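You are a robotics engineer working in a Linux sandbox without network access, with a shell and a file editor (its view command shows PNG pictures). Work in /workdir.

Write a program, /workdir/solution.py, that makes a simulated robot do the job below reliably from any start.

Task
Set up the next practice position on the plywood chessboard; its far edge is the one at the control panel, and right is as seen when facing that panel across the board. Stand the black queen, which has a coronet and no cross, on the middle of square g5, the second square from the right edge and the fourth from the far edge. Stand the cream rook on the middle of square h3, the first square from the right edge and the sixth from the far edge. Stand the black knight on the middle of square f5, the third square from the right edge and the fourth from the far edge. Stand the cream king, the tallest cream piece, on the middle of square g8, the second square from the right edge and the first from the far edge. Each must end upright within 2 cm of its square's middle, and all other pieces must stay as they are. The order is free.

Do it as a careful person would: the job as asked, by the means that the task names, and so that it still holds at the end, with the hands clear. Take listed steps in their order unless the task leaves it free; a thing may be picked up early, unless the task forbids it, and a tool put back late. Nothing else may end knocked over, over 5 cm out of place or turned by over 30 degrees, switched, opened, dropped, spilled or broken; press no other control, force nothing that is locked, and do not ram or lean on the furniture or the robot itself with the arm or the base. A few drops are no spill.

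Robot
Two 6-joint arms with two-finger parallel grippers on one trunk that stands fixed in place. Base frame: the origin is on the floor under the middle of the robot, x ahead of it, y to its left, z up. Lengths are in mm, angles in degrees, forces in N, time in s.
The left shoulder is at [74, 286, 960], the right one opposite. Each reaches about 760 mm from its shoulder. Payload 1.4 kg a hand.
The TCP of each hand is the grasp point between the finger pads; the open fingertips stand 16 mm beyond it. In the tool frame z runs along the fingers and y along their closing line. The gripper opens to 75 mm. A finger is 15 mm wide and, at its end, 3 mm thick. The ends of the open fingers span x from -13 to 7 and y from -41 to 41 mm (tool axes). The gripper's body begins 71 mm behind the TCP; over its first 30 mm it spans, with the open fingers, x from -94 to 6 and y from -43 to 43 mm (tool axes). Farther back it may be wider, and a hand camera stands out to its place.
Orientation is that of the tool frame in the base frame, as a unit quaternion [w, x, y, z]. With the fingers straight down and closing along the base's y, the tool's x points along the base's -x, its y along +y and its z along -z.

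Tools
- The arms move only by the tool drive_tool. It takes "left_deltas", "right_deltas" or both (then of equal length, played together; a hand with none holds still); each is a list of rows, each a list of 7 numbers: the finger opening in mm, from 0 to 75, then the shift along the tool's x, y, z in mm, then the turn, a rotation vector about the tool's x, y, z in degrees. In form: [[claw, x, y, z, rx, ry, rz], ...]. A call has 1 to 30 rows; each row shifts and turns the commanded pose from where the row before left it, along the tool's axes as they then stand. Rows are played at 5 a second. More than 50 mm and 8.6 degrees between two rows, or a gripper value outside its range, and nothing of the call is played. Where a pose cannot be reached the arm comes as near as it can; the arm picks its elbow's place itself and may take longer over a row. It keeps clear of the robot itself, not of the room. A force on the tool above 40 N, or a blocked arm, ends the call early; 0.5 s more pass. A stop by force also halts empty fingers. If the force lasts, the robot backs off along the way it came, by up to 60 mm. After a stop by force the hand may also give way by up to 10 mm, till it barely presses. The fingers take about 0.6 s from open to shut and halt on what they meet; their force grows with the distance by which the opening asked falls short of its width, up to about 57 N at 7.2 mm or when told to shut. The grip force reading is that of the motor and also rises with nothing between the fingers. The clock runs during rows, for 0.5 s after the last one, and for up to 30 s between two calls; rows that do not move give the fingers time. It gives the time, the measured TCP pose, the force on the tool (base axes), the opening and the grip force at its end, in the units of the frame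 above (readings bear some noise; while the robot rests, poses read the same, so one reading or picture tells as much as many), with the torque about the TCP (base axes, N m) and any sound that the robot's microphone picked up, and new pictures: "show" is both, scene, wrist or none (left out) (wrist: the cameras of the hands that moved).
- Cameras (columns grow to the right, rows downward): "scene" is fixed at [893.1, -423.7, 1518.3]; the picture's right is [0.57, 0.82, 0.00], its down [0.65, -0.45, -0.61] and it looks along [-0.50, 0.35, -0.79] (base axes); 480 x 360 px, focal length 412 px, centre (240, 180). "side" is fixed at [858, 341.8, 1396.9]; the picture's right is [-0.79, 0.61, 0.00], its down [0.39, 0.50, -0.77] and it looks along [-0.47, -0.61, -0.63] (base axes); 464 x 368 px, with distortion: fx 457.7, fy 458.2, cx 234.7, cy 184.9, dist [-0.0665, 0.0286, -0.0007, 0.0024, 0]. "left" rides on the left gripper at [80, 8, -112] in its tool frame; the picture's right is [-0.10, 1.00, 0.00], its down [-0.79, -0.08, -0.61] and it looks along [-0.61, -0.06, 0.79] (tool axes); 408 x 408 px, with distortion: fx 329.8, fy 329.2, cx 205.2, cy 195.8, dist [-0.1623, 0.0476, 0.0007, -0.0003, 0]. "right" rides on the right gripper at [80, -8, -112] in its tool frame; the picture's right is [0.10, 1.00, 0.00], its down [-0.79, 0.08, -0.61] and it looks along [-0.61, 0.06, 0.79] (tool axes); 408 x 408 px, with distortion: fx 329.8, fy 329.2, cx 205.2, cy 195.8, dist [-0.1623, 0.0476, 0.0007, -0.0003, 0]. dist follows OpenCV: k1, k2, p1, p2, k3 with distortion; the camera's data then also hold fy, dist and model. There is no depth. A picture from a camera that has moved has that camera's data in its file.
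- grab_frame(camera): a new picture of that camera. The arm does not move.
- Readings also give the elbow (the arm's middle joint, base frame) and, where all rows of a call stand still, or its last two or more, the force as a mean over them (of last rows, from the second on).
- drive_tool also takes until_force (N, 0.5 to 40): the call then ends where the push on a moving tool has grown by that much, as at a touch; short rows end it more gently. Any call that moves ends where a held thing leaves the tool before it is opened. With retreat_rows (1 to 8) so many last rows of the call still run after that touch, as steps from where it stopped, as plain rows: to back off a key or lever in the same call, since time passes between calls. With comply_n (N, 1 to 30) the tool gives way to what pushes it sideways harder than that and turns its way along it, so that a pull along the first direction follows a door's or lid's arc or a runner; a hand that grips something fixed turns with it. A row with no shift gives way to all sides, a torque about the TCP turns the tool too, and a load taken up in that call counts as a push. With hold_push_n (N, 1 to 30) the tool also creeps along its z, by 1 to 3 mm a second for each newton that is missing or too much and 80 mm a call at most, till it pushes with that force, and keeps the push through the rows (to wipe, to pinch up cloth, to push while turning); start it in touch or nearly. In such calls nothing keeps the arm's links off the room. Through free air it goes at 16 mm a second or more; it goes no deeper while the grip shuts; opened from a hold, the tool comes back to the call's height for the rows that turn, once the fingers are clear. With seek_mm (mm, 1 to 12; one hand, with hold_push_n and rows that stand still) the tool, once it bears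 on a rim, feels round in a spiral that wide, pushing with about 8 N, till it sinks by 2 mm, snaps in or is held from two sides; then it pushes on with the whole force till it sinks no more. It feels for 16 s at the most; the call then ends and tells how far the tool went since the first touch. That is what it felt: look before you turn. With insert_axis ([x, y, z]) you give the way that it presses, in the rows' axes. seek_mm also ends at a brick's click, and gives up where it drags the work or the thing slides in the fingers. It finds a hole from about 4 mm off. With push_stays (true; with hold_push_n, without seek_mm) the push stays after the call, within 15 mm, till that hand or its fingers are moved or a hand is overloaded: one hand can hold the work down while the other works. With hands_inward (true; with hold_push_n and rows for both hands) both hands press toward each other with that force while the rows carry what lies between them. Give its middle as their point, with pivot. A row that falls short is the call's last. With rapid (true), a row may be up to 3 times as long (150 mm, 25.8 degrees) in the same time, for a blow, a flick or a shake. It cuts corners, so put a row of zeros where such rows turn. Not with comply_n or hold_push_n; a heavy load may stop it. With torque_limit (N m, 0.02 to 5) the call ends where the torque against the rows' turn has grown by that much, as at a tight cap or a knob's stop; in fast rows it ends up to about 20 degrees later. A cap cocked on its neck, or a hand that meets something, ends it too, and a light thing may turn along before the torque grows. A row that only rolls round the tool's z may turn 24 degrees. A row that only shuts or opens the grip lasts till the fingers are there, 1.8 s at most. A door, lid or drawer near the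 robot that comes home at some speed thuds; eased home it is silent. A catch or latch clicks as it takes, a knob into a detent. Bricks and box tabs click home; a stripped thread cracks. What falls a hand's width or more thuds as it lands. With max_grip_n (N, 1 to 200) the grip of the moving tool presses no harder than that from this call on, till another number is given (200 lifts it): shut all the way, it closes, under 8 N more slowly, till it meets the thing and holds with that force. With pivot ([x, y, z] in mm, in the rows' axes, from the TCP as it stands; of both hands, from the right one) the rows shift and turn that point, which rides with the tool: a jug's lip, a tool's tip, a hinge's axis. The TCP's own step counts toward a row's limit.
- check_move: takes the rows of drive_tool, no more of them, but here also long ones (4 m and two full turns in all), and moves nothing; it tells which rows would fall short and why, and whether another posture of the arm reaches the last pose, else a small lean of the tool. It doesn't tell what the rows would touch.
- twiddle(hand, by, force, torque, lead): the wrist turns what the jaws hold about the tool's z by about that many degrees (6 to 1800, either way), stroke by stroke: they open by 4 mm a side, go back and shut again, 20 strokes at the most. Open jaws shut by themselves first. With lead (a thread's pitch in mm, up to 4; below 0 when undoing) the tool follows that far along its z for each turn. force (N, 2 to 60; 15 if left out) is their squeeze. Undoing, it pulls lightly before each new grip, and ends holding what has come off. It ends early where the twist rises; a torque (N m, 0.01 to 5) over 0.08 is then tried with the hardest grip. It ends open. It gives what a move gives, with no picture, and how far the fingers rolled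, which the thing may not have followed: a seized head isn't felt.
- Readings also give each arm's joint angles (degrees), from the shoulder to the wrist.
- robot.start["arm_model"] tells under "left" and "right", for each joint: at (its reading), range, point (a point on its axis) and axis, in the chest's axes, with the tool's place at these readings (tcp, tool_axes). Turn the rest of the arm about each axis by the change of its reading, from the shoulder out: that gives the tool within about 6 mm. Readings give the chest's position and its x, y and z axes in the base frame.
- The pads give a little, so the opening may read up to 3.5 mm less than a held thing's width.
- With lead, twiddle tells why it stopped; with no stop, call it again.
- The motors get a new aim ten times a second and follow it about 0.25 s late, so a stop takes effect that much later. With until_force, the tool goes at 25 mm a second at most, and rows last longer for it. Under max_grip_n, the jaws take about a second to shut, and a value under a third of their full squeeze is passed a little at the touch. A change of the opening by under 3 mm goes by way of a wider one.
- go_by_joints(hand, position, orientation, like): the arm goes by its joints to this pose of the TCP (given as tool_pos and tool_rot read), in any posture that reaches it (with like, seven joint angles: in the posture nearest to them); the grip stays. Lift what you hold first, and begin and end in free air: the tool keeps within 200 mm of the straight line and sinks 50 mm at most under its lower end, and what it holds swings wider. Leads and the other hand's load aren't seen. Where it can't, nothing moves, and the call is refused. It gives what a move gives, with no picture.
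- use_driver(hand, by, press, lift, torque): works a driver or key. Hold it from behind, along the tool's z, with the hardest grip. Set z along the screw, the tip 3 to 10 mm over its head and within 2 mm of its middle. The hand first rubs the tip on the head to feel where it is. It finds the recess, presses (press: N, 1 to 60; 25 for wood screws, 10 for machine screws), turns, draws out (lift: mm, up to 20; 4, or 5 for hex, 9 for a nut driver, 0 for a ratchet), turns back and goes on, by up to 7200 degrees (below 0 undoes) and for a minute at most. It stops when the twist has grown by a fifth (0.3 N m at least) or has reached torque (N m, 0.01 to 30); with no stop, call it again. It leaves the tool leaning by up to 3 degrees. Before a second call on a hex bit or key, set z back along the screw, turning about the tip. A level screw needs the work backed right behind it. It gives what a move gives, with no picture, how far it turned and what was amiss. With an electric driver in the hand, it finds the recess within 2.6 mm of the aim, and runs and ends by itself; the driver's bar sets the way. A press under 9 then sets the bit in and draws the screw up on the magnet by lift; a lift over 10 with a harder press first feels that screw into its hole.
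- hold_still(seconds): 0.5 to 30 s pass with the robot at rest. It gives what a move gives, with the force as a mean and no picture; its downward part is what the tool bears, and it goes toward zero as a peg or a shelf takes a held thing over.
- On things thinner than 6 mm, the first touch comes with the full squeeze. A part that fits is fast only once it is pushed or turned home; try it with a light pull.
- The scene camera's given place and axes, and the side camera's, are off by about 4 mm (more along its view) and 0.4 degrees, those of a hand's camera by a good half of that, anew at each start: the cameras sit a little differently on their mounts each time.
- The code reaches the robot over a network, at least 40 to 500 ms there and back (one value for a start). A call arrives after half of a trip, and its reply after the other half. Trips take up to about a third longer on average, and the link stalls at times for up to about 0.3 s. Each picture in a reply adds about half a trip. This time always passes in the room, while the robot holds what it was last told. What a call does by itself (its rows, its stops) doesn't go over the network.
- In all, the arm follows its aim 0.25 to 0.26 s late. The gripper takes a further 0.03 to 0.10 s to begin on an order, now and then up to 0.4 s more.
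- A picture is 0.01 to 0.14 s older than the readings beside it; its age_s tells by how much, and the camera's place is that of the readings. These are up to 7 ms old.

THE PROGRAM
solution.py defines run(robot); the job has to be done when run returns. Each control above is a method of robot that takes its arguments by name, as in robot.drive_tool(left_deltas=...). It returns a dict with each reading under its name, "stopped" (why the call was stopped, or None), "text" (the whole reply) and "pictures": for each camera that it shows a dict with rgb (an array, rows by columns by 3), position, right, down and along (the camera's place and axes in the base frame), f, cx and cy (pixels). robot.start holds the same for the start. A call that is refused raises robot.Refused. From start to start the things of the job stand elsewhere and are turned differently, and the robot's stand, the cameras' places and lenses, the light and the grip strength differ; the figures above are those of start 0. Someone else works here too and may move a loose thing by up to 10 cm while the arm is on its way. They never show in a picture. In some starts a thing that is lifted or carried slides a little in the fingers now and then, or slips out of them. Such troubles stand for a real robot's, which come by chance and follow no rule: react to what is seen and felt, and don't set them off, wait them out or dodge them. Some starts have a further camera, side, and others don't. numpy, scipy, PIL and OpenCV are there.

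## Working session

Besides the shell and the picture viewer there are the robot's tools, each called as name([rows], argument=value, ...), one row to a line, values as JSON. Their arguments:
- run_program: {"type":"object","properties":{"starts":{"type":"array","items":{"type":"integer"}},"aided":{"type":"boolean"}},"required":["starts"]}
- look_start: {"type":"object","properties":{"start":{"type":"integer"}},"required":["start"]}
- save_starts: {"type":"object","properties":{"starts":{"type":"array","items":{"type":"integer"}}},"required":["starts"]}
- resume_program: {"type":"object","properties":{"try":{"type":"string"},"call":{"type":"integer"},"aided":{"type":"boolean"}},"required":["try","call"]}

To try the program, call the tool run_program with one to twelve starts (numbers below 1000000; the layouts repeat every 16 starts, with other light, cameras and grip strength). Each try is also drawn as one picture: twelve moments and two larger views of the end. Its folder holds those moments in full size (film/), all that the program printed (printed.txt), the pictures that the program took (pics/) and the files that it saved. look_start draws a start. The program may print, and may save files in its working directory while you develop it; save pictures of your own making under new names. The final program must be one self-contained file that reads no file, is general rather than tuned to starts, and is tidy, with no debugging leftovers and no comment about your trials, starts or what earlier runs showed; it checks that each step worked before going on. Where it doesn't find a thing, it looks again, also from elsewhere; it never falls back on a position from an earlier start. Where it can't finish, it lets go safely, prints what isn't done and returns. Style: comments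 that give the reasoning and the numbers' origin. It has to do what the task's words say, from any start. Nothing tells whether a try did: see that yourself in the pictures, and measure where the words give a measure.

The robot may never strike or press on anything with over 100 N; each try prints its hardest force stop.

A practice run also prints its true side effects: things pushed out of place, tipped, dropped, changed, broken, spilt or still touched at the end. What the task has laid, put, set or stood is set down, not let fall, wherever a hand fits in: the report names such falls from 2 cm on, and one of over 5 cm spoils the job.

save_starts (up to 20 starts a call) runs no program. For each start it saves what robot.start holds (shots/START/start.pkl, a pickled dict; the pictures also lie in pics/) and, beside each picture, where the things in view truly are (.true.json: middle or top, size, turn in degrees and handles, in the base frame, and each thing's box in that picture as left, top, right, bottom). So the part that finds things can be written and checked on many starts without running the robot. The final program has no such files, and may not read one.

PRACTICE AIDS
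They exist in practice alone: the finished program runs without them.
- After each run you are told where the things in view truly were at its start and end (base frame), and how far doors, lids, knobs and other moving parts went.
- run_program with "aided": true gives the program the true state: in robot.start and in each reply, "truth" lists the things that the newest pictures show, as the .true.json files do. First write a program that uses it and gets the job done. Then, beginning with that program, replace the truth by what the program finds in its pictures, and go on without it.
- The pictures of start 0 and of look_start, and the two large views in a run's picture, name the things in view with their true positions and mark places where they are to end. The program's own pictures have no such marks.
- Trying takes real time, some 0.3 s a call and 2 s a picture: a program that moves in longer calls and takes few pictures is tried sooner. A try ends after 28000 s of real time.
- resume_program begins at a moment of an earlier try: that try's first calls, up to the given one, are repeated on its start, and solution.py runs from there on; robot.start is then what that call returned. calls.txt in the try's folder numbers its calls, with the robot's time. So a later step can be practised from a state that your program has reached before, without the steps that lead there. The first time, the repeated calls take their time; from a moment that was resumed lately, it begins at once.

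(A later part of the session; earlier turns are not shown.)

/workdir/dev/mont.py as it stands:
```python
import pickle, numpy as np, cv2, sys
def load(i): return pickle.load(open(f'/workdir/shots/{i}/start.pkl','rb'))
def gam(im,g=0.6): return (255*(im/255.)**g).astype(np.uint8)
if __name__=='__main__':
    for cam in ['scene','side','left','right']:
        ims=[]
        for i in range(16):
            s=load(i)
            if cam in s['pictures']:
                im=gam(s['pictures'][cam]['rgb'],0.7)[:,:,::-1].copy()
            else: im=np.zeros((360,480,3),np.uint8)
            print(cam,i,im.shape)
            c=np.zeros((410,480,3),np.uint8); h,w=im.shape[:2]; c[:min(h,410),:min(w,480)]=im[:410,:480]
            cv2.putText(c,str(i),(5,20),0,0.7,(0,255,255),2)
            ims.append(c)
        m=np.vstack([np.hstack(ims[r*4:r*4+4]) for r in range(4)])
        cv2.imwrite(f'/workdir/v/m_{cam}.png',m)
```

View /workdir/v/m_scene.png

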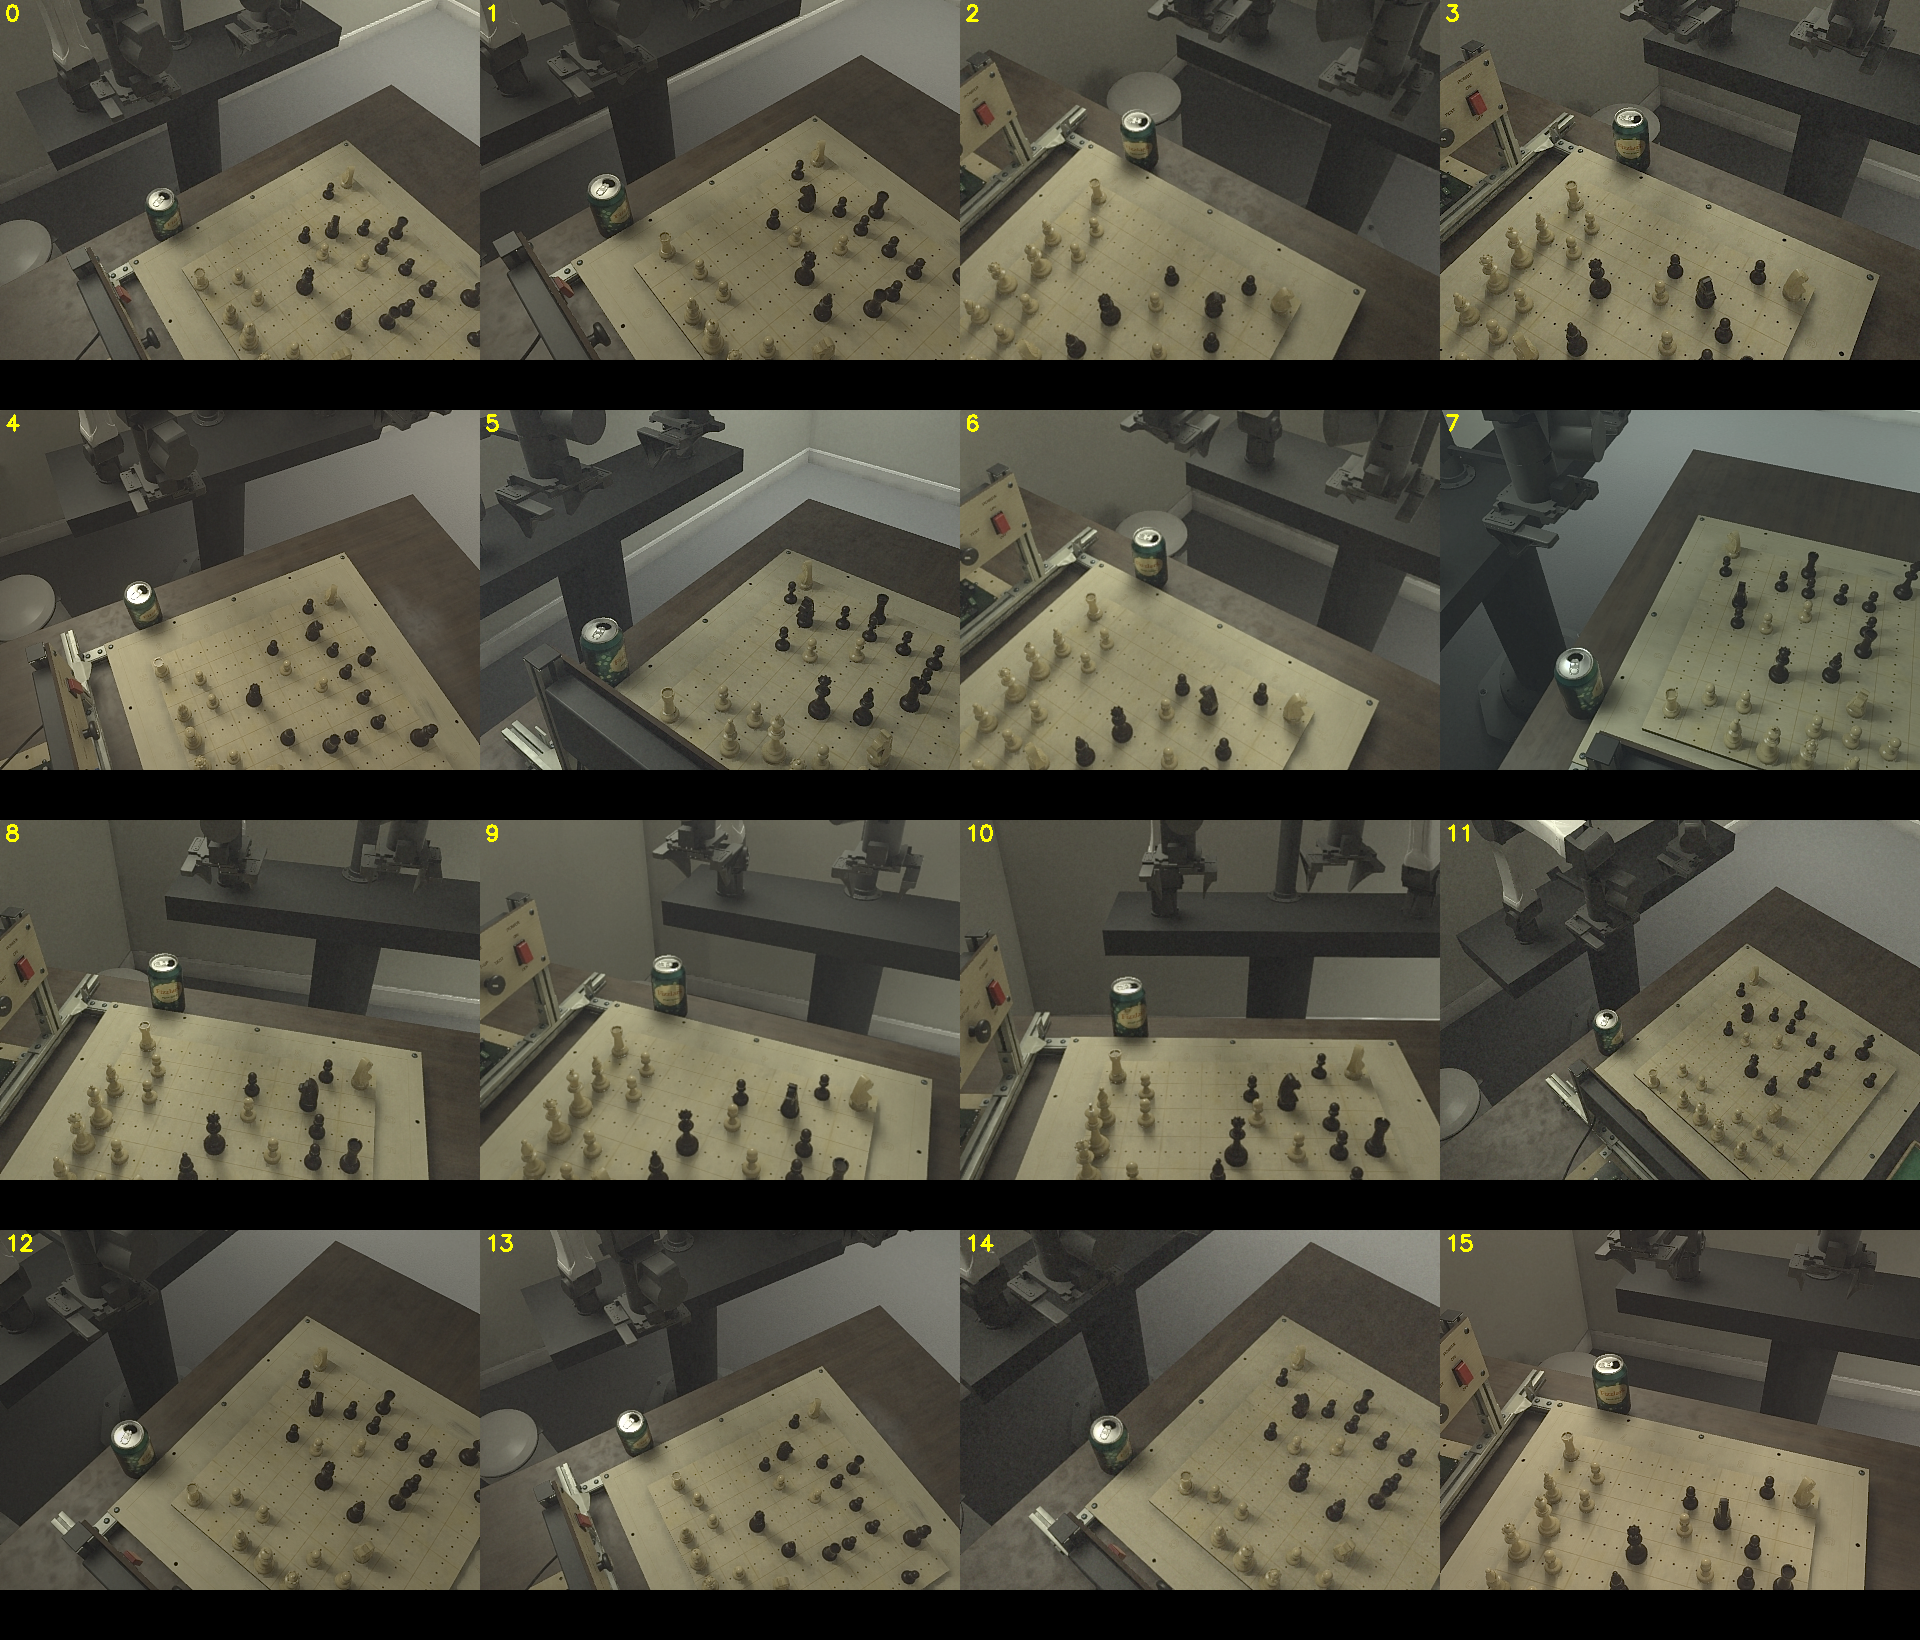

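View /workdir/v/m_side.png

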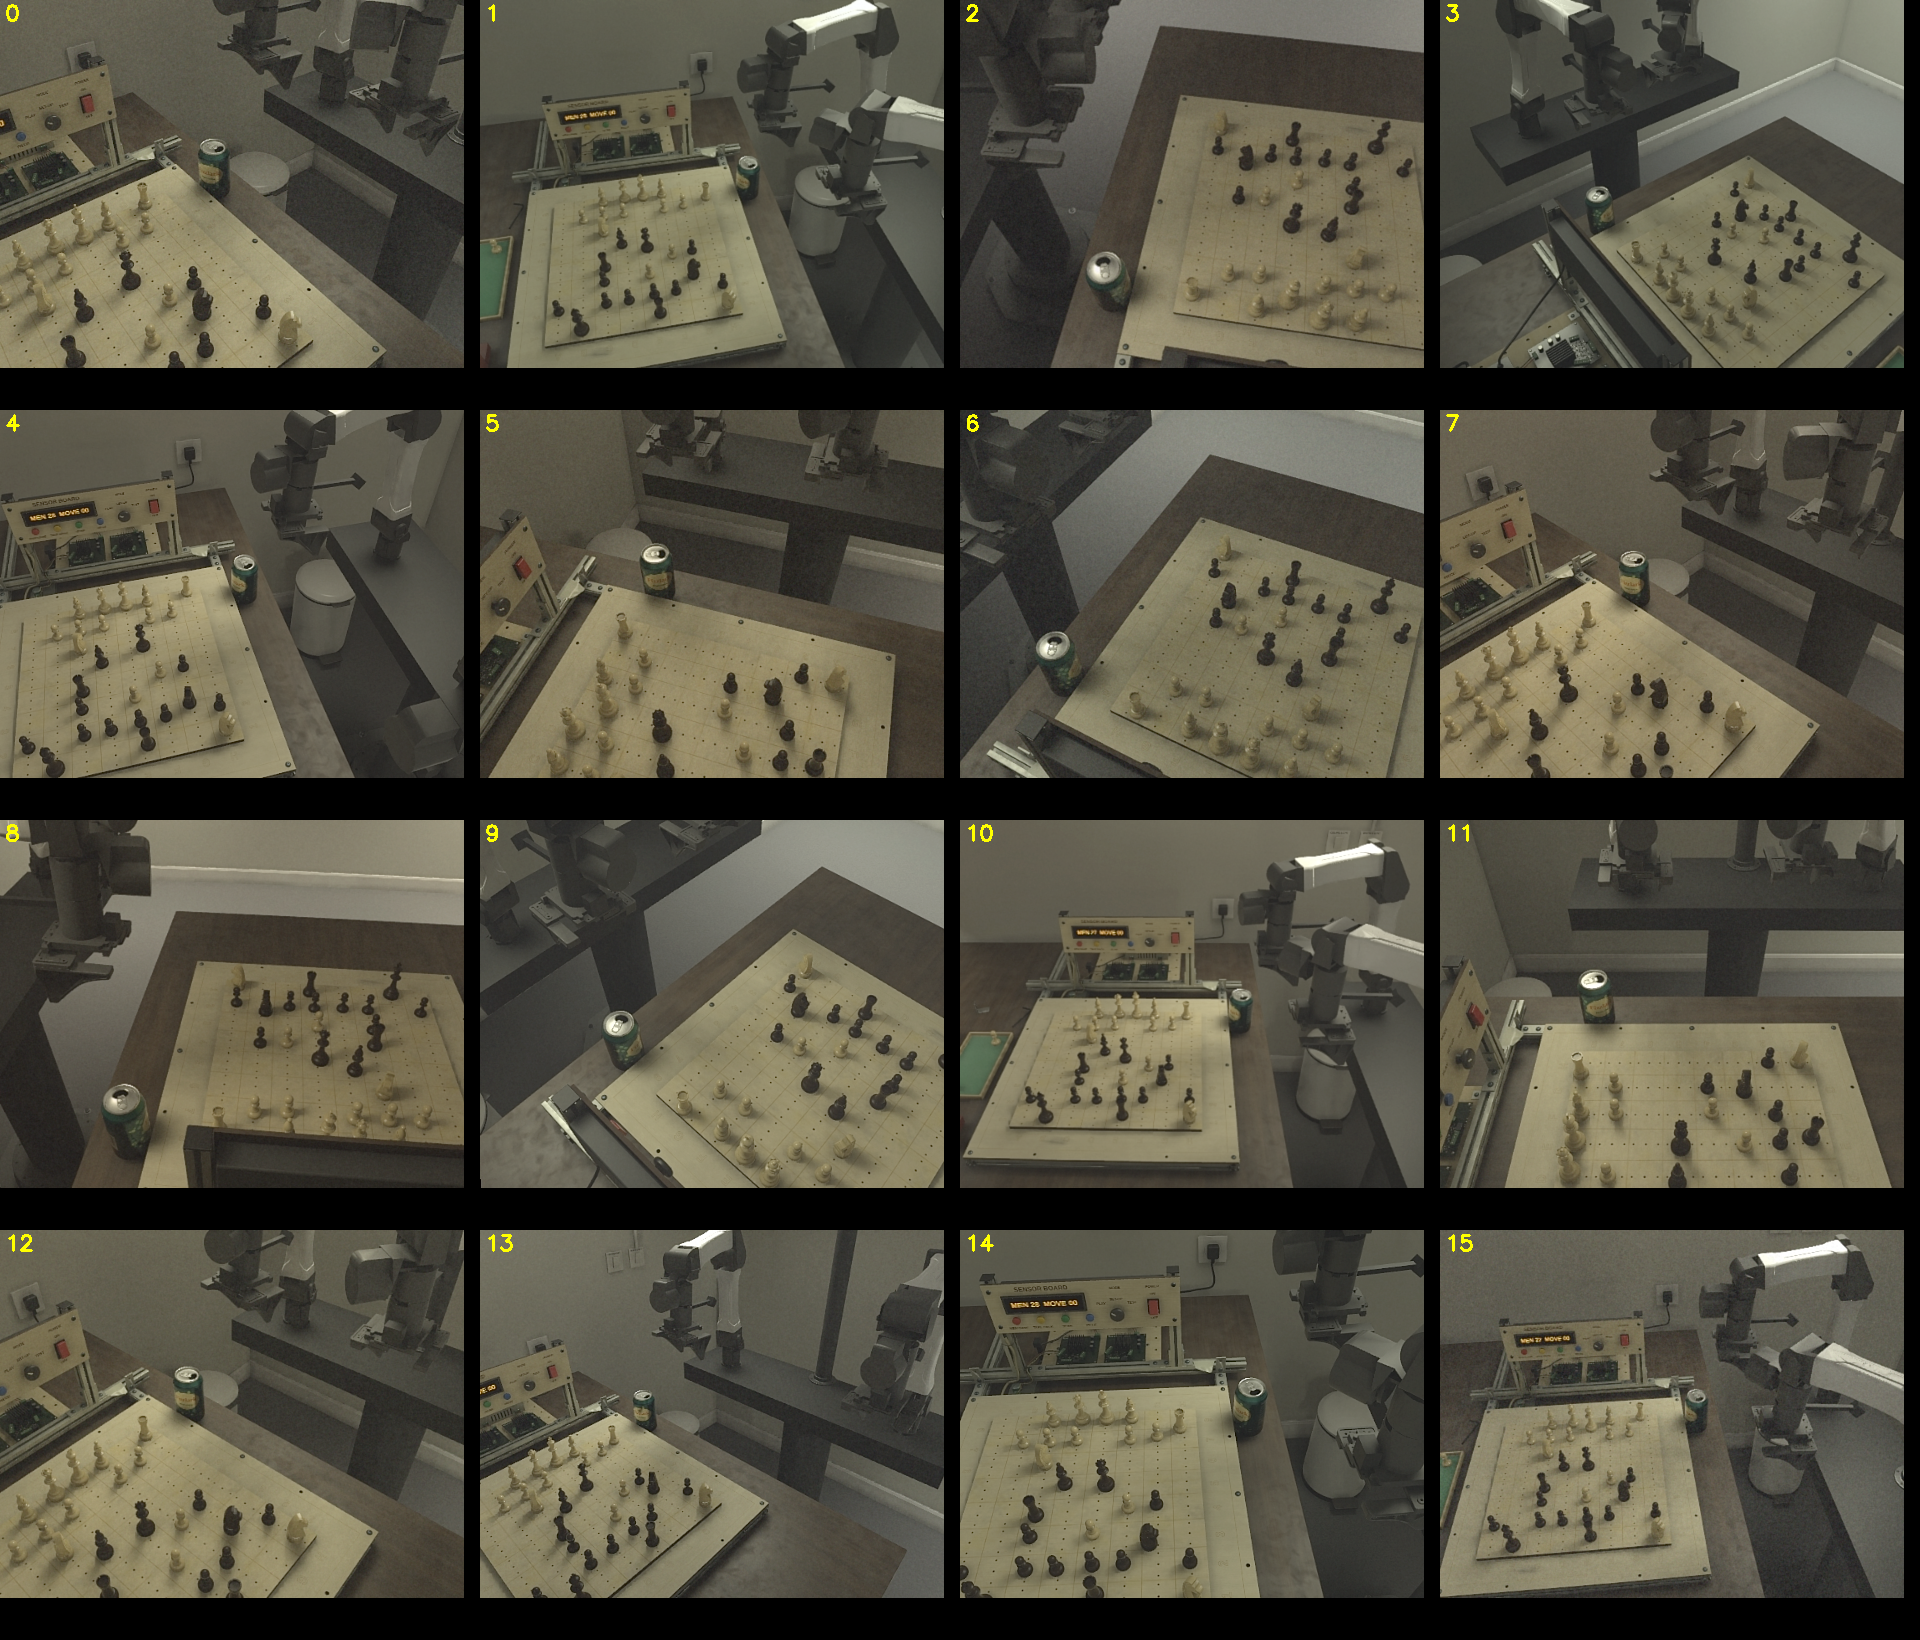

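```bash
cd /workdir; python3 - <<'E'
import sys; sys.path.insert(0,'dev')
from mont import *
s=load(3)
im=gam(s['pictures']['scene']['rgb'],0.7)[:,:,::-1]
cv2.imwrite('v/a.png',cv2.resize(im[100:],None,fx=3,fy=3,interpolation=cv2.INTER_CUBIC))
s=load(0)
a=np.hstack([gam(s['pictures'][c]['rgb'],0.8)[:,:,::-1] for c in ['left','right']])
cv2.imwrite('v/b.png',cv2.resize(a,None,fx=2,fy=2,interpolation=cv2.INTER_CUBIC))
E
```

```text
(no output)
```

View /workdir/v/a.png

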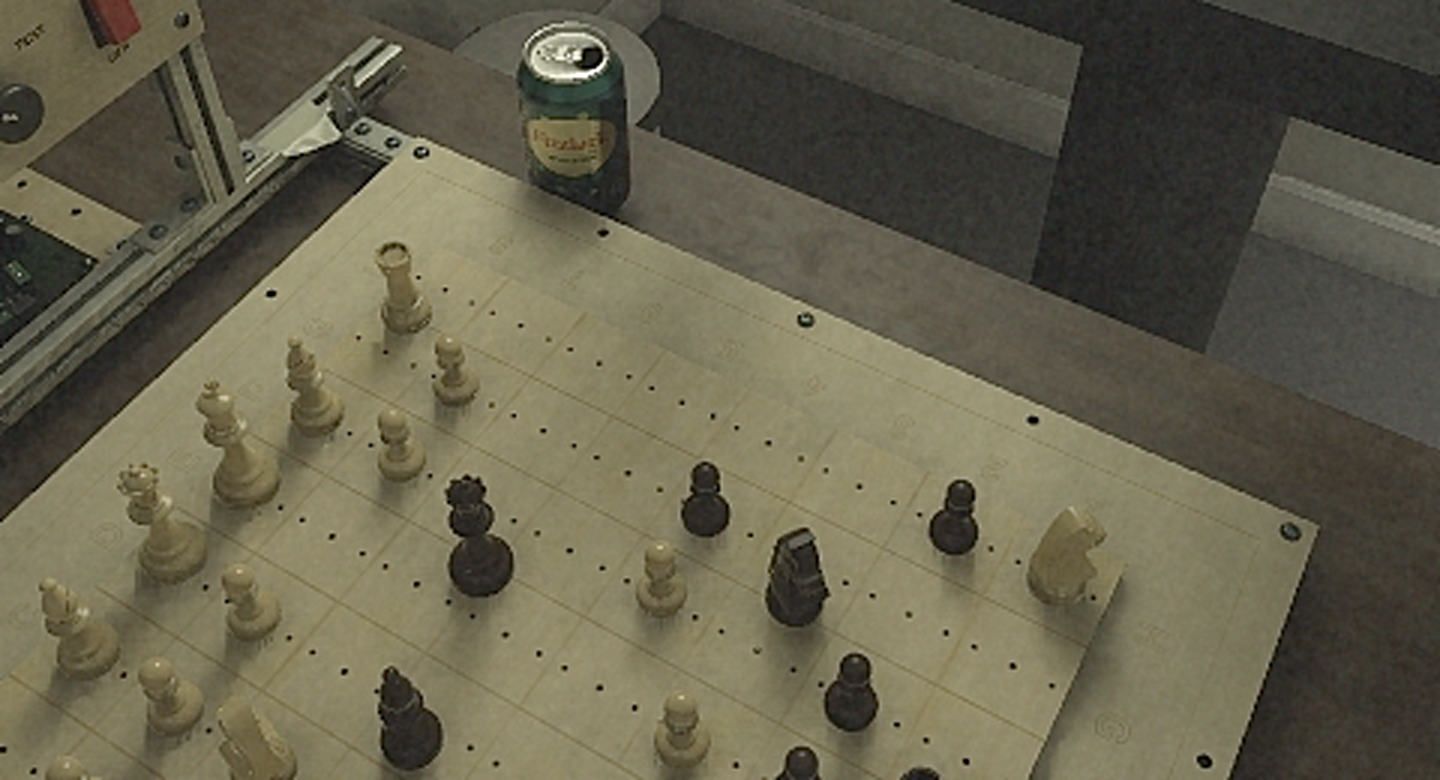

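View /workdir/v/b.png

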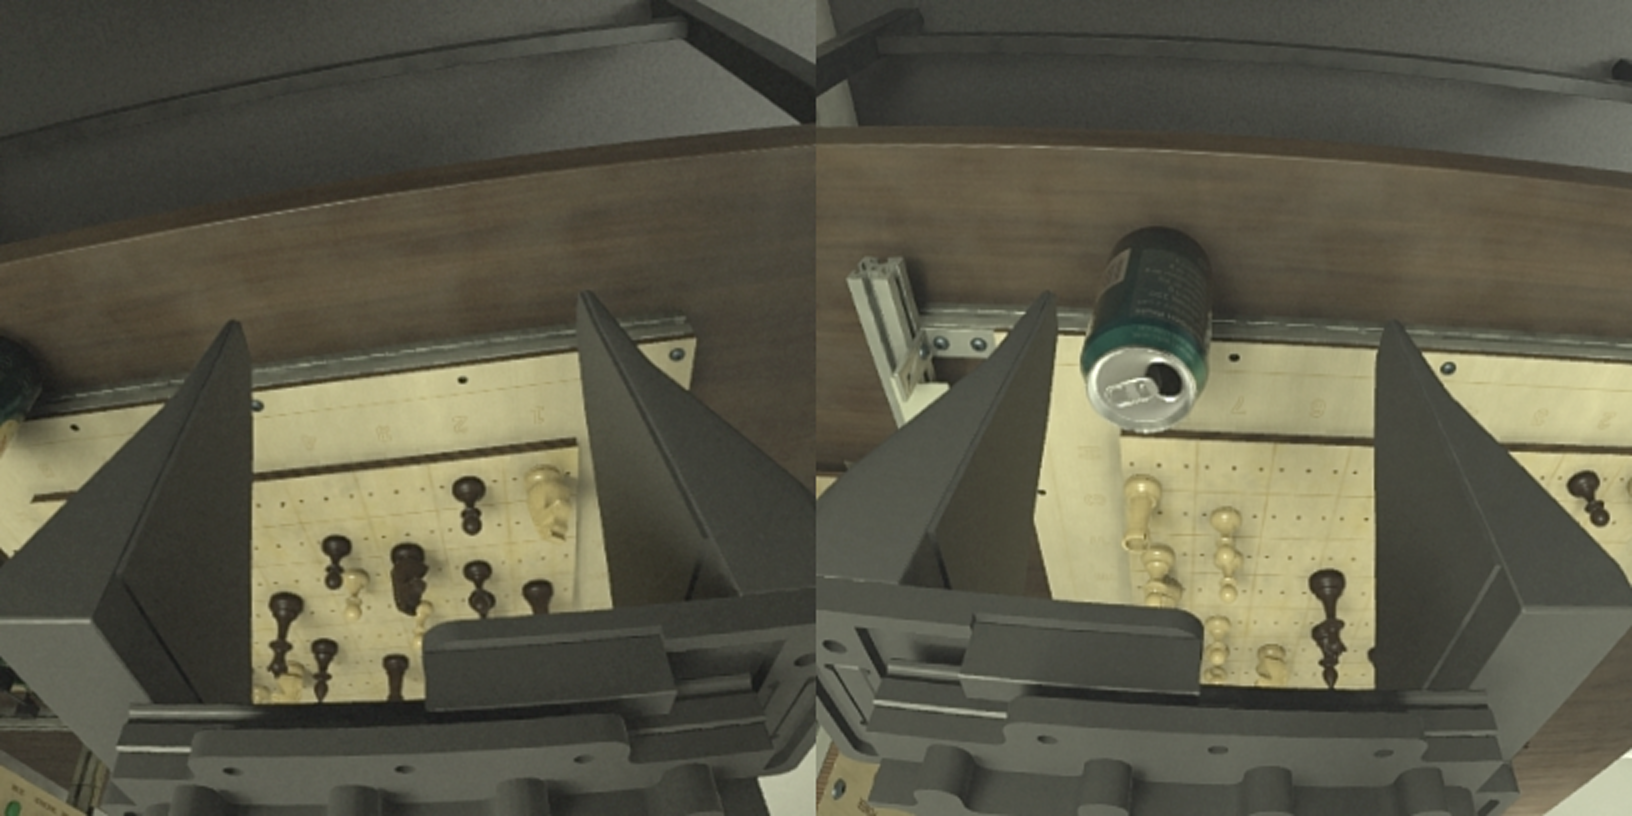

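```bash
cd /workdir; cat > dev/kin.py <<'E'
import numpy as np
from scipy.spatial.transform import Rotation as Rot
from scipy.optimize import least_squares
def rod(v):
    import cv2
    return cv2.Rodrigues(np.asarray(v,float))[0]
class Kin:
    def __init__(s,start,hand):
        m=start['arm_model'][hand]
        s.at=np.array(m['at']); s.rng=np.array(m['range']); s.pt=np.array(m['point']); s.ax=np.array(m['axis'])
        s.tcp=np.array(m['tcp']); s.R=np.array(m['tool_axes']).T
        s.cp=np.array(start['chest position']); s.cR=np.array(start['chest axes']).T
        s.idx=[i for i in range(7) if np.linalg.norm(s.ax[i])>0.5]
    def fk(s,q):
        R=np.eye(3); t=np.zeros(3); P=[];A=[]
        for i in s.idx:
            P.append(R@s.pt[i]+t); A.append(R@s.ax[i])
            r=rod(s.ax[i]/np.linalg.norm(s.ax[i])*np.radians(q[i]-s.at[i]))
            t=t+R@(s.pt[i]-r@s.pt[i]); R=R@r
        return s.cR@(R@s.tcp+t)+s.cp, s.cR@R@s.R, np.array(P)@s.cR.T+s.cp, np.array(A)@s.cR.T
    def ik(s,p,R,q0=None,it=60):
        q=np.array(s.at if q0 is None else q0,float)
        for _ in range(it):
            pp,RR,P,A=s.fk(q)
            e=np.r_[p-pp,200*Rot.from_matrix(R@RR.T).as_rotvec()]
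            if np.linalg.norm(e)<0.2: break
            J=np.vstack([np.cross(A,pp-P).T,200*A.T])
            d=np.degrees(np.linalg.solve(J.T@J+100*np.eye(6),J.T@e))
            d*=min(1,20/abs(d).max())
            q[s.idx]+=d; q=np.clip(q,s.rng[:,0],s.rng[:,1])
        return q,np.linalg.norm(e)
def tool_R(tilt,yaw):
    R0=np.diag([-1.,1,-1])
    return Rot.from_euler('z',yaw,degrees=True).as_matrix()@Rot.from_euler('y',-tilt,degrees=True).as_matrix()@R0
E
python3 - <<'E'
import sys; sys.path.insert(0,'dev')
from mont import *; from kin import *
s=load(0)
np.set_printoptions(precision=0,suppress=True,linewidth=200)
for hand in ['right','left']:
  k=Kin(s,hand)
  for name,p in [('rook',(561,-289,835)),('h3',(561,-19,835)),('king',(721,-293,860)),('king-50',(721,-343,860)),('g8',(615,-289,860)),('queen',(730,-110,850)),('knight',(630,-5,835)),('f5',(669,-127,835))]:
    out=[]
    for yaw in range(-90,91,15):
        best=None
        for tilt in range(0,91,3):
            q,e=k.ik(np.array(p,float),tool_R(tilt,yaw))
            if e<1 and q[3]>20: best=tilt;break
        out.append(f'{yaw}:{best}')
    print(hand,name,' '.join(out))
k=Kin(s,'right')
for t in (45,50,55,60): print(k.ik(np.array((721,-293,860.)),tool_R(t,0)))
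E
```

```text
right rook -90:0 -75:0 -60:3 -45:6 -30:6 -15:6 0:6 15:6 30:6 45:6 60:3 75:0 90:0
right h3 -90:None -75:None -60:None -45:None -30:36 -15:30 0:27 15:24 30:24 45:24 60:27 75:30 90:39
right king -90:None -75:None -60:81 -45:60 -30:51 -15:48 0:45 15:48 30:51 45:60 60:81 75:None 90:None
right king-50 -90:None -75:None -60:75 -45:57 -30:51 -15:48 0:45 15:48 30:54 45:66 60:None 75:None 90:None
right g8 -90:None -75:None -60:33 -45:24 -30:24 -15:21 0:21 15:21 30:21 45:24 60:30 75:60 90:None
right queen -90:None -75:None -60:None -45:None -30:75 -15:63 0:57 15:54 30:57 45:60 60:75 75:None 90:None
right knight -90:None -75:None -60:None -45:None -30:66 -15:51 0:42 15:39 30:39 45:42 60:45 75:54 90:78
right f5 -90:None -75:None -60:None -45:69 -30:51 -15:42 0:39 15:39 30:39 45:42 60:48 75:66 90:None
left rook -90:None -75:None -60:None -45:None -30:None -15:None 0:None 15:None 30:None 45:None 60:None 75:None 90:None
left h3 -90:45 -75:36 -60:30 -45:30 -30:27 -15:30 0:33 15:36 30:51 45:None 60:None 75:None 90:None
left king -90:None -75:None -60:None -45:None -30:None -15:None 0:None 15:None 30:None 45:None 60:None 75:None 90:None
left king-50 -90:None -75:None -60:None -45:None -30:None -15:None 0:None 15:None 30:None 45:None 60:None 75:None 90:None
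left g8 -90:None -75:None -60:None -45:None -30:None -15:None 0:None 15:None 30:None 45:None 60:None 75:None 90:None
left queen -90:None -75:None -60:None -45:None -30:None -15:None 0:None 15:None 30:None 45:None 60:None 75:None 90:None
left knight -90:78 -75:54 -60:45 -45:42 -30:42 -15:42 0:45 15:51 30:72 45:None 60:None 75:None 90:None
left f5 -90:None -75:None -60:81 -45:72 -30:72 -15:75 0:None 15:None 30:None 45:None 60:None 75:None 90:None
(array([ 1., 72.,  0., 28., 35., 91.,  1.]), np.float64(0.09061794397385926))
(array([ 1., 63.,  0., 48., 19., 91.,  0.]), np.float64(0.0467374145317036))
(array([ 1., 59.,  0., 60.,  7., 91.,  0.]), np.float64(0.03782075678614264))
(array([ 1., 56.,  0., 68., -4., 91.,  0.]), np.float64(0.00449199842454074))
```

```bash
cd /workdir; python3 - <<'E'
import sys; sys.path.insert(0,'dev')
from mont import *
out=[]
for i,cam,box in [(4,'side',(230,0,430,170)),(7,'side',(190,0,390,170)),(8,'side',(0,20,200,190)),(14,'side',(264,0,464,170)),(15,'side',(260,130,460,300)),(12,'side',(220,0,420,170))]:
    s=load(i); im=gam(s['pictures'][cam]['rgb'],0.55)[:,:,::-1]
    out.append(cv2.resize(im[box[1]:box[3],box[0]:box[2]],None,fx=3,fy=3,interpolation=cv2.INTER_CUBIC))
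cv2.imwrite('v/a.png',np.vstack([np.hstack(out[:3]),np.hstack(out[3:])]))
E
```

```text
(no output)
```

View /workdir/v/a.png

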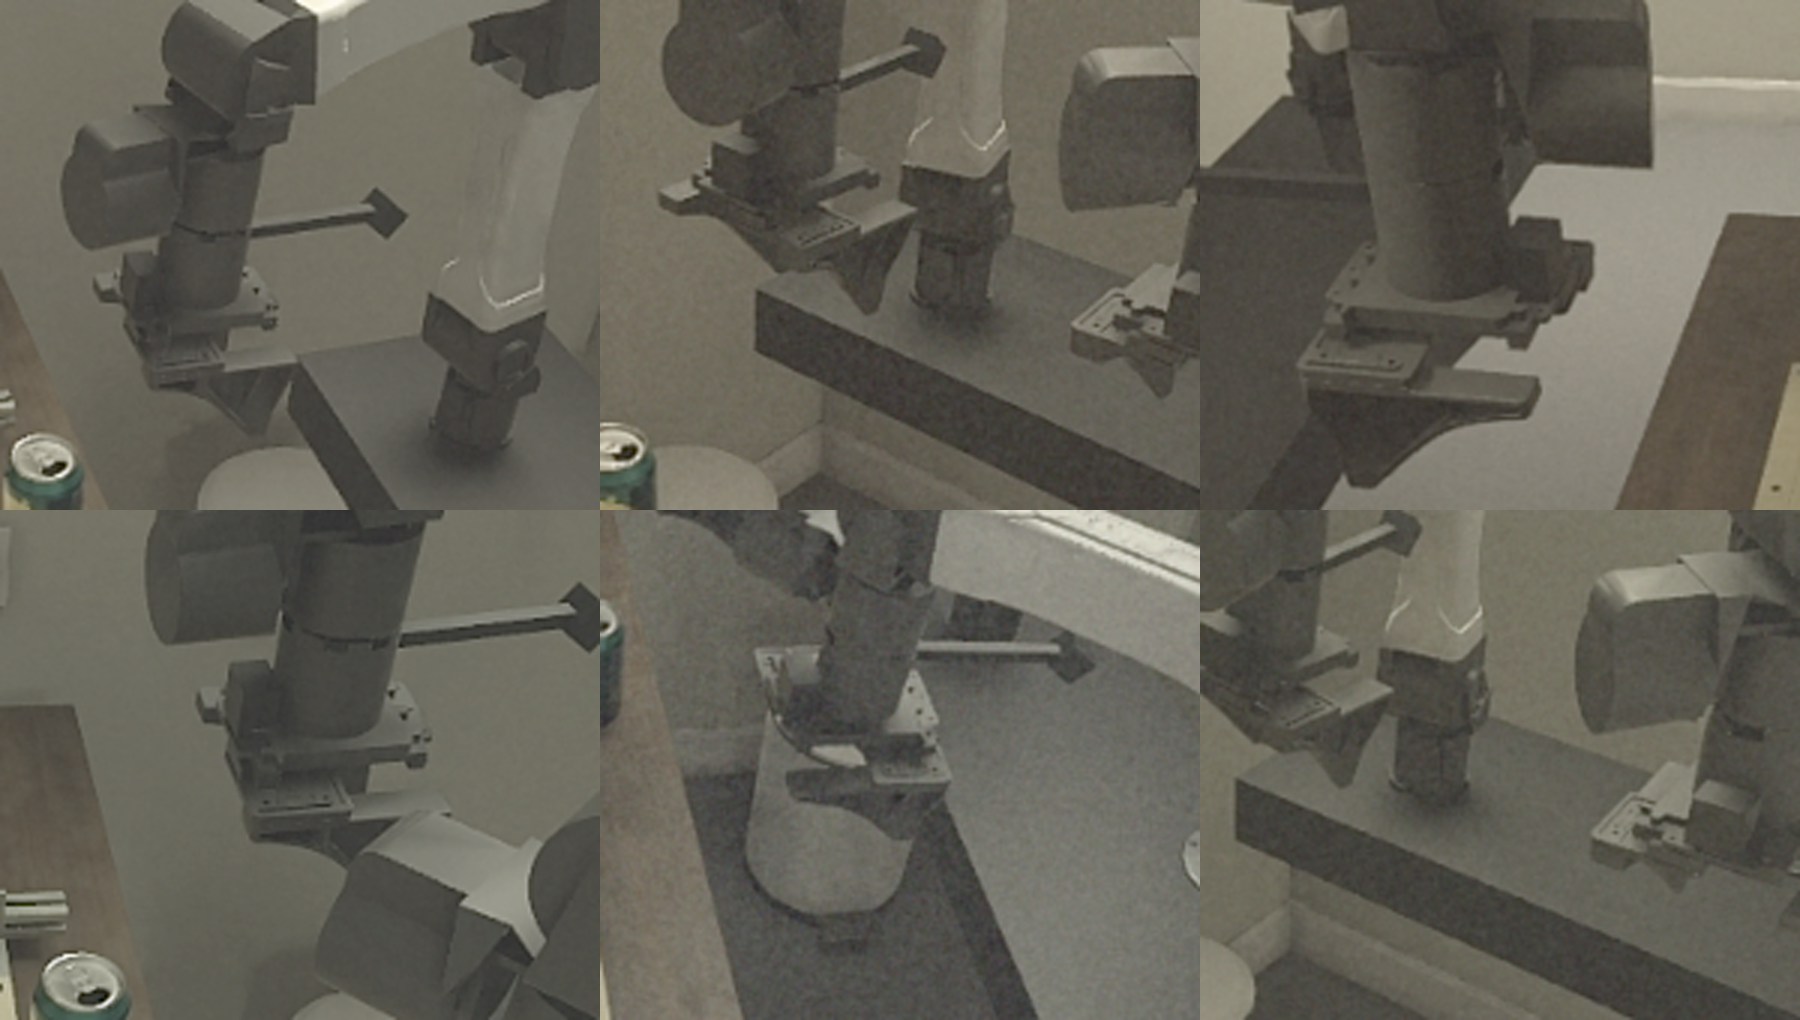

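```bash
cd /workdir; cat > dev/explore_base.py <<'E'
import numpy as np, pickle
from scipy.spatial.transform import Rotation as Rot
def q2R(q): return Rot.from_quat([q[1],q[2],q[3],q[0]]).as_matrix()
def tool_R(tilt,yaw):
    return Rot.from_euler('z',yaw,degrees=True).as_matrix()@Rot.from_euler('y',-tilt,degrees=True).as_matrix()@np.diag([-1.,1,-1])
class Arm:
    def __init__(s,robot,hand):
        s.r=robot; s.h=hand; s.p=np.array(robot.start[hand+'_tool_pos']); s.R=q2R(robot.start[hand+'_tool_rot']); s.w=75; s.log=[]
    def go(s,p,R,w=None,step=30,show='none',hold=0,**kw):
        p=np.array(p,float)
        if w is not None: s.w=w
        rv=Rot.from_matrix(s.R.T@R).as_rotvec()
        n=max(1,int(np.ceil(max(np.linalg.norm(p-s.p)/step,np.degrees(np.linalg.norm(rv))/6))))
        rows=[]; Rk=s.R
        for i in range(n):
            rows.append([s.w,*(Rk.T@(p-s.p)/n),*np.degrees(rv/n)]); Rk=Rk@Rot.from_rotvec(rv/n).as_matrix()
        rows+= [[s.w,0,0,0,0,0,0]]*hold
        rows=[[float(x) for x in r] for r in rows]
        o=s.r.drive_tool(**{s.h+'_deltas':rows},show=show,**kw)
        s.p=p; s.R=R
        e=Rot.from_matrix(q2R(o[s.h+'_tool_rot'])@R.T).as_rotvec()
        print('t',o['t'],'cmd',p.round(1),'err',(np.array(o[s.h+'_tool_pos'])-p).round(1),np.degrees(e).round(1),'F',o[s.h+'_ft_force'],'q',o[s.h+'_joint angles'],'w',o[s.h+'_width'],o['stopped'])
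        o=dict(o); o['cmd']=(p,R); s.log.append(o)
        return o
E
cat dev/explore_base.py > solution.py; cat >> solution.py <<'E'
def run(robot):
    a=Arm(robot,'right')
    a.go((400,-250,1000),tool_R(0,0))
    o=a.go((500,-280,960),tool_R(0,0),show='both')
    print(o['text'])
    a.go((500,-280,960),tool_R(0,0),hold=3)
    a.go((500,-280,960),tool_R(0,0),hold=3)
    a.go((500,-280,961),tool_R(0,0))
    a.go((500,-280,963),tool_R(0,0))
    a.go((500,-280,966),tool_R(0,0))
    a.go((500,-280,960),tool_R(0,0),w=0,hold=3,show='wrist')
    a.go((500,-120,960),tool_R(0,15),w=75,show='wrist')
    a.go((560,-150,950),tool_R(15,10),show='wrist')
    a.go((600,-290,930),tool_R(20,0),show='wrist')
    a.go((660,-290,920),tool_R(48,0),w=40,show='both')
    a.go((670,-150,920),tool_R(55,15),show='both')
    a.go((590,-50,920),tool_R(42,25),show='both')
    a.go((500,-200,980),tool_R(0,0),w=75,show='wrist')
    pickle.dump((dict(robot.start),a.log),open('log.pkl','wb'))
E
```

```text
(no output)
```

run_program(starts=[0], aided=true)

```text
start 0: the program ran to its end; ended at 23 s after 15 calls; force stops 0; side effects: none; picture: runs/002_start0/film.png
truly, at the start (base frame, mm): black queen middle [699.0, -145.0, 829.0], turned 60.0 degrees; square g five top [615.0, -127.0, 791.0], turned 180.0 degrees; white rook middle [585.0, -301.0, 818.0], turned -38.0 degrees; square h three top [561.0, -19.0, 791.0], turned 180.0 degrees; black knight middle [638.0, -22.0, 820.0], turned 132.0 degrees; square f five top [669.0, -127.0, 791.0], turned 180.0 degrees; white king middle [720.0, -287.0, 834.0], turned 76.0 degrees; square g eight top [615.0, -289.0, 791.0], turned 180.0 degrees; ring pull middle [425.0, -298.0, 869.0], turned to -0.0 degrees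 (shut 0.0, open 80.0); open soda can middle [422.0, -290.0, 810.0], turned -156.0 degrees; scrap of masking tape middle [506.0, -445.0, 797.0], turned 180.0 degrees; white knight middle [561.0, 91.0, 820.0], turned 142.0 degrees; black pawn middle [563.0, 35.0, 813.0], turned -130.0 degrees; board power switch middle [612.0, -430.0, 972.0], turned to 11.0 degrees (shut -11.0, open 11.0); white pawn middle [616.0, -238.0, 813.0], turned -50.0 degrees; black pawn middle [618.0, -78.0, 813.0], turned 180.0 degrees
truly, at the end (base frame, mm): black queen middle [699.0, -145.0, 829.0], turned 60.0 degrees; square g five top [615.0, -127.0, 791.0], turned 180.0 degrees; white rook middle [585.0, -301.0, 818.0], turned -38.0 degrees; square h three top [561.0, -19.0, 791.0], turned 180.0 degrees; black knight middle [638.0, -22.0, 820.0], turned 132.0 degrees; square f five top [669.0, -127.0, 791.0], turned 180.0 degrees; white king middle [720.0, -287.0, 834.0], turned 76.0 degrees; square g eight top [615.0, -289.0, 791.0], turned 180.0 degrees; ring pull middle [425.0, -298.0, 869.0], turned to -0.0 degrees (shut 0.0, open 80.0); open soda can middle [422.0, -290.0, 810.0], turned -156.0 degrees; board power switch middle [612.0, -430.0, 972.0], turned to 11.0 degrees (shut -11.0, open 11.0); white pawn middle [616.0, -238.0, 813.0], turned -50.0 degrees; scrap of masking tape middle [506.0, -445.0, 797.0], turned 180.0 degrees; mode dial middle [686.0, -424.0, 964.0], turned to 0.0 degrees (shut 0.0, open 110.0); white bishop middle [669.0, -291.0, 824.0], turned 70.0 degrees; white pawn middle [670.0, -233.0, 813.0], turned -170.0 degrees
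truly, parts that move: ring pull turns from 0 (shut) to 80 (open) degrees: -0 at the start, -0 to -0 on the way, -0 at the end; board power switch turns from -11 (shut) to 11 (open) degrees: 11 at the start, 11 to 11 on the way, 11 at the end; mode dial turns from 0 (shut) to 110 (open) degrees: 0 at the start, 0 to 0 on the way, 0 at the end; piece button slides from 0 (shut) to 3 (open) mm: -0 at the start, -0 to -0 on the way, -0 at the end
ght_tool_pos: [448.5, -263.1, 979.1]
right_tool_rot: [0.004, 0.003, 1.0, 0.003]
right_ft_force: [-4.4, 0.8, -1.8]
right_wrist_torque: [-0.02, 0.06, -0.02]
right_width: 75.0
right_grip_force: 0.1
right_joint angles: [4.7, 38.9, 0.0, 52.5, 88.1, 89.7, 5.0]
right_elbow: [245.1, -285.0, 1166.0]
right hand out of reach, approached as far as the arm can: row 3 (row 3: joint 4 at its end (1 is at the shoulder); short by 29.0 mm and 0.0 degrees)
right joints allow a turn about the tool's z of: [110.0, -120.0]
chest position: [-0.0, 0.0, 960.0]
chest axes: [[1.0, 0.0, 0.0], [0.0, 1.0, 0.0], [0.0, 0.0, 1.0]]
t 4.3 cmd [ 500. -280.  960.] err [-51.5  16.8  19.1] [ 0.3 -0.5 -0.3] F [-4.1, 0.1, 0.0] q [4.7, 38.9, 0.0, 52.5, 88.1, 89.7, 5.0] w 75.0 None
t 5.9 cmd [ 500. -280.  960.] err [-51.4  16.8  19.1] [ 0.3 -0.5 -0.3] F [-4.8, 0.2, -1.1] q [4.7, 38.9, 0.0, 52.5, 88.1, 89.7, 5.0] w 75.0 None
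t 6.7 cmd [ 500. -280.  961.] err [-51.5  17.1  18.3] [ 0.2 -0.5  0.2] F [5.2, 1.2, 2.6] q [4.8, 38.8, 0.0, 52.6, 88.1, 89.7, 4.6] w 75.0 None
t 7.6 cmd [ 500. -280.  963.] err [-51.5  16.4  16.2] [ 0.2 -0.5  0.1] F [-3.4, 0.4, -2.0] q [4.7, 38.8, 0.0, 52.6, 88.1, 89.7, 4.6] w 75.0 None
t 8.5 cmd [ 500. -280.  966.] err [-51.5  16.7  13.2] [ 0.2 -0.5  0.1] F [-0.7, -0.1, -0.8] q [4.7, 38.8, 0.0, 52.6, 88.1, 89.7, 4.6] w 75.0 None
t 10.0 cmd [ 500. -280.  960.] err [-51.6  16.6  10.9] [ 0.  -0.2  0.2] F [5.5, -0.1, 1.8] q [4.8, 38.6, 0.0, 54.8, 86.3, 90.0, 4.6] w 0.0 None
t 11.4 cmd [ 500. -120.  960.] err [-54.3 -71.9  14.9] [ 0.5 -1.1 -7.9] F [-8.2, -2.4, -4.0] q [14.8, 41.0, 0.0, 49.8, 88.0, 89.9, 7.7] w 74.8 None
t 12.7 cmd [ 560. -150.  950.] err [-57.9 -80.4   9.3] [ 0.6 -0.3 -8.3] F [11.2, 2.7, 3.2] q [8.8, 36.1, 0.0, 61.1, 67.5, 91.3, 6.9] w 74.8 None
t 14.6 cmd [ 600. -290.  930.] err [-80.2 -74.9  16.6] [ 0.9 -0.8 -7.1] F [-7.4, 3.0, -2.3] q [-8.4, 34.3, 0.0, 67.5, 57.5, 88.7, -1.0] w 74.6 None
t 16.3 cmd [ 660. -290.  920.] err [-77.3 -95.4   7.2] [ 0.3  0.1 -8. ] F [4.4, -1.0, 1.0] q [-9.6, 27.0, 0.0, 93.8, 11.3, 88.7, -0.9] w 39.6 None
t 18.2 cmd [ 670. -150.  920.] err [-61.  -99.6  19.4] [ 0.7 -1.  -8.4] F [0.5, -0.3, 1.1] q [4.7, 26.8, 0.0, 96.8, 0.3, 88.1, -0.7] w 39.6 None
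t 20.1 cmd [590. -50. 920.] err [-45.  -89.    7.4] [-0.1 -0.4 -7.9] F [-5.0, -1.2, -3.5] q [18.7, 26.4, 0.0, 91.5, 19.8, 91.2, 1.1] w 39.6 None
t 22.9 cmd [ 500. -200.  980.] err [-64.8 -73.8  13.2] [ 0.1 -1.3 -7.9] F [-10.1, -0.8, -4.6] q [2.8, 34.0, 0.0, 57.0, 87.7, 90.0, 10.7] w 74.6 None
```

```bash
cd /workdir; ls runs/* runs/002_start0/pics; cat runs/002_start0/calls.txt | cut -c1-200; cat > dev/view.py <<'E'
import pickle,sys,numpy as np,cv2
def grid(ims,n,fx=1):
    h=max(i.shape[0] for i in ims); w=max(i.shape[1] for i in ims)
    ims=[cv2.copyMakeBorder(i,0,h-i.shape[0],0,w-i.shape[1],0) for i in ims]
    while len(ims)%n: ims.append(np.zeros_like(ims[0]))
    m=np.vstack([np.hstack(ims[i:i+n]) for i in range(0,len(ims),n)])
    return cv2.resize(m,None,fx=fx,fy=fx,interpolation=cv2.INTER_CUBIC) if fx!=1 else m
E
python3 - <<'E'
import sys; sys.path.insert(0,'dev')
from view import *
st,log=pickle.load(open('runs/002_start0/log.pkl','rb'))
ims=[o['pictures']['right']['rgb'][:,:,::-1] for o in log if 'right' in o.get('pictures',{})]
cv2.imwrite('v/a.png',grid(ims,3,1.3))
print(log[1].keys()); print([t['name'] for t in log[1]['truth']] if isinstance(log[1]['truth'],list) else log[1]['truth'].keys())
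E
```

```text
runs/002_start0:
calls.txt
film
film.png
log.pkl
pics
printed.txt
solution.py

runs/002_start0/pics:
000_left.json
000_left.png
000_right.json
000_right.png
000_scene.json
000_scene.png
000_side.json
000_side.png
002_right.json
002_right.png
002_scene.json
002_scene.png
009_right.json
009_right.png
010_right.json
010_right.png
011_right.json
011_right.png
012_right.json
012_right.png
014_right.json
014_right.png
014_scene.json
014_scene.png
015_right.json
015_right.png
015_scene.json
015_scene.png
016_right.json
016_right.png
016_scene.json
016_scene.png
017_right.json
017_right.png
1 1.4 s drive_tool
2 2.7 s drive_tool
3 4.3 s drive_tool
4 5.9 s drive_tool
5 6.7 s drive_tool
6 7.6 s drive_tool
7 8.5 s drive_tool
8 10.0 s drive_tool
9 11.4 s drive_tool
10 12.7 s drive_tool
11 14.6 s drive_tool
12 16.3 s drive_tool
13 18.2 s drive_tool
14 20.1 s drive_tool
15 22.9 s drive_tool
dict_keys(['stopped', 'text', 't', 'left_tool_pos', 'left_tool_rot', 'left_ft_force', 'left_wrist_torque', 'left_width', 'left_grip_force', 'left_joint angles', 'left_elbow', 'right_tool_pos', 'right_tool_rot', 'right_ft_force', 'right_wrist_torque', 'right_width', 'right_grip_force', 'right_joint angles', 'right_elbow', 'right hand out of reach, approached as far as the arm can', "right joints allow a turn about the tool's z of", 'chest position', 'chest axes', 'truth', 'pictures', 'cmd'])
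['black queen', 'square g five', 'white rook', 'square h three', 'black knight', 'square f five', 'white king', 'square g eight', 'ring pull', 'open soda can', 'board power switch', 'white pawn', 'scrap of masking tape', 'white bishop', 'white pawn', 'mode dial']
```

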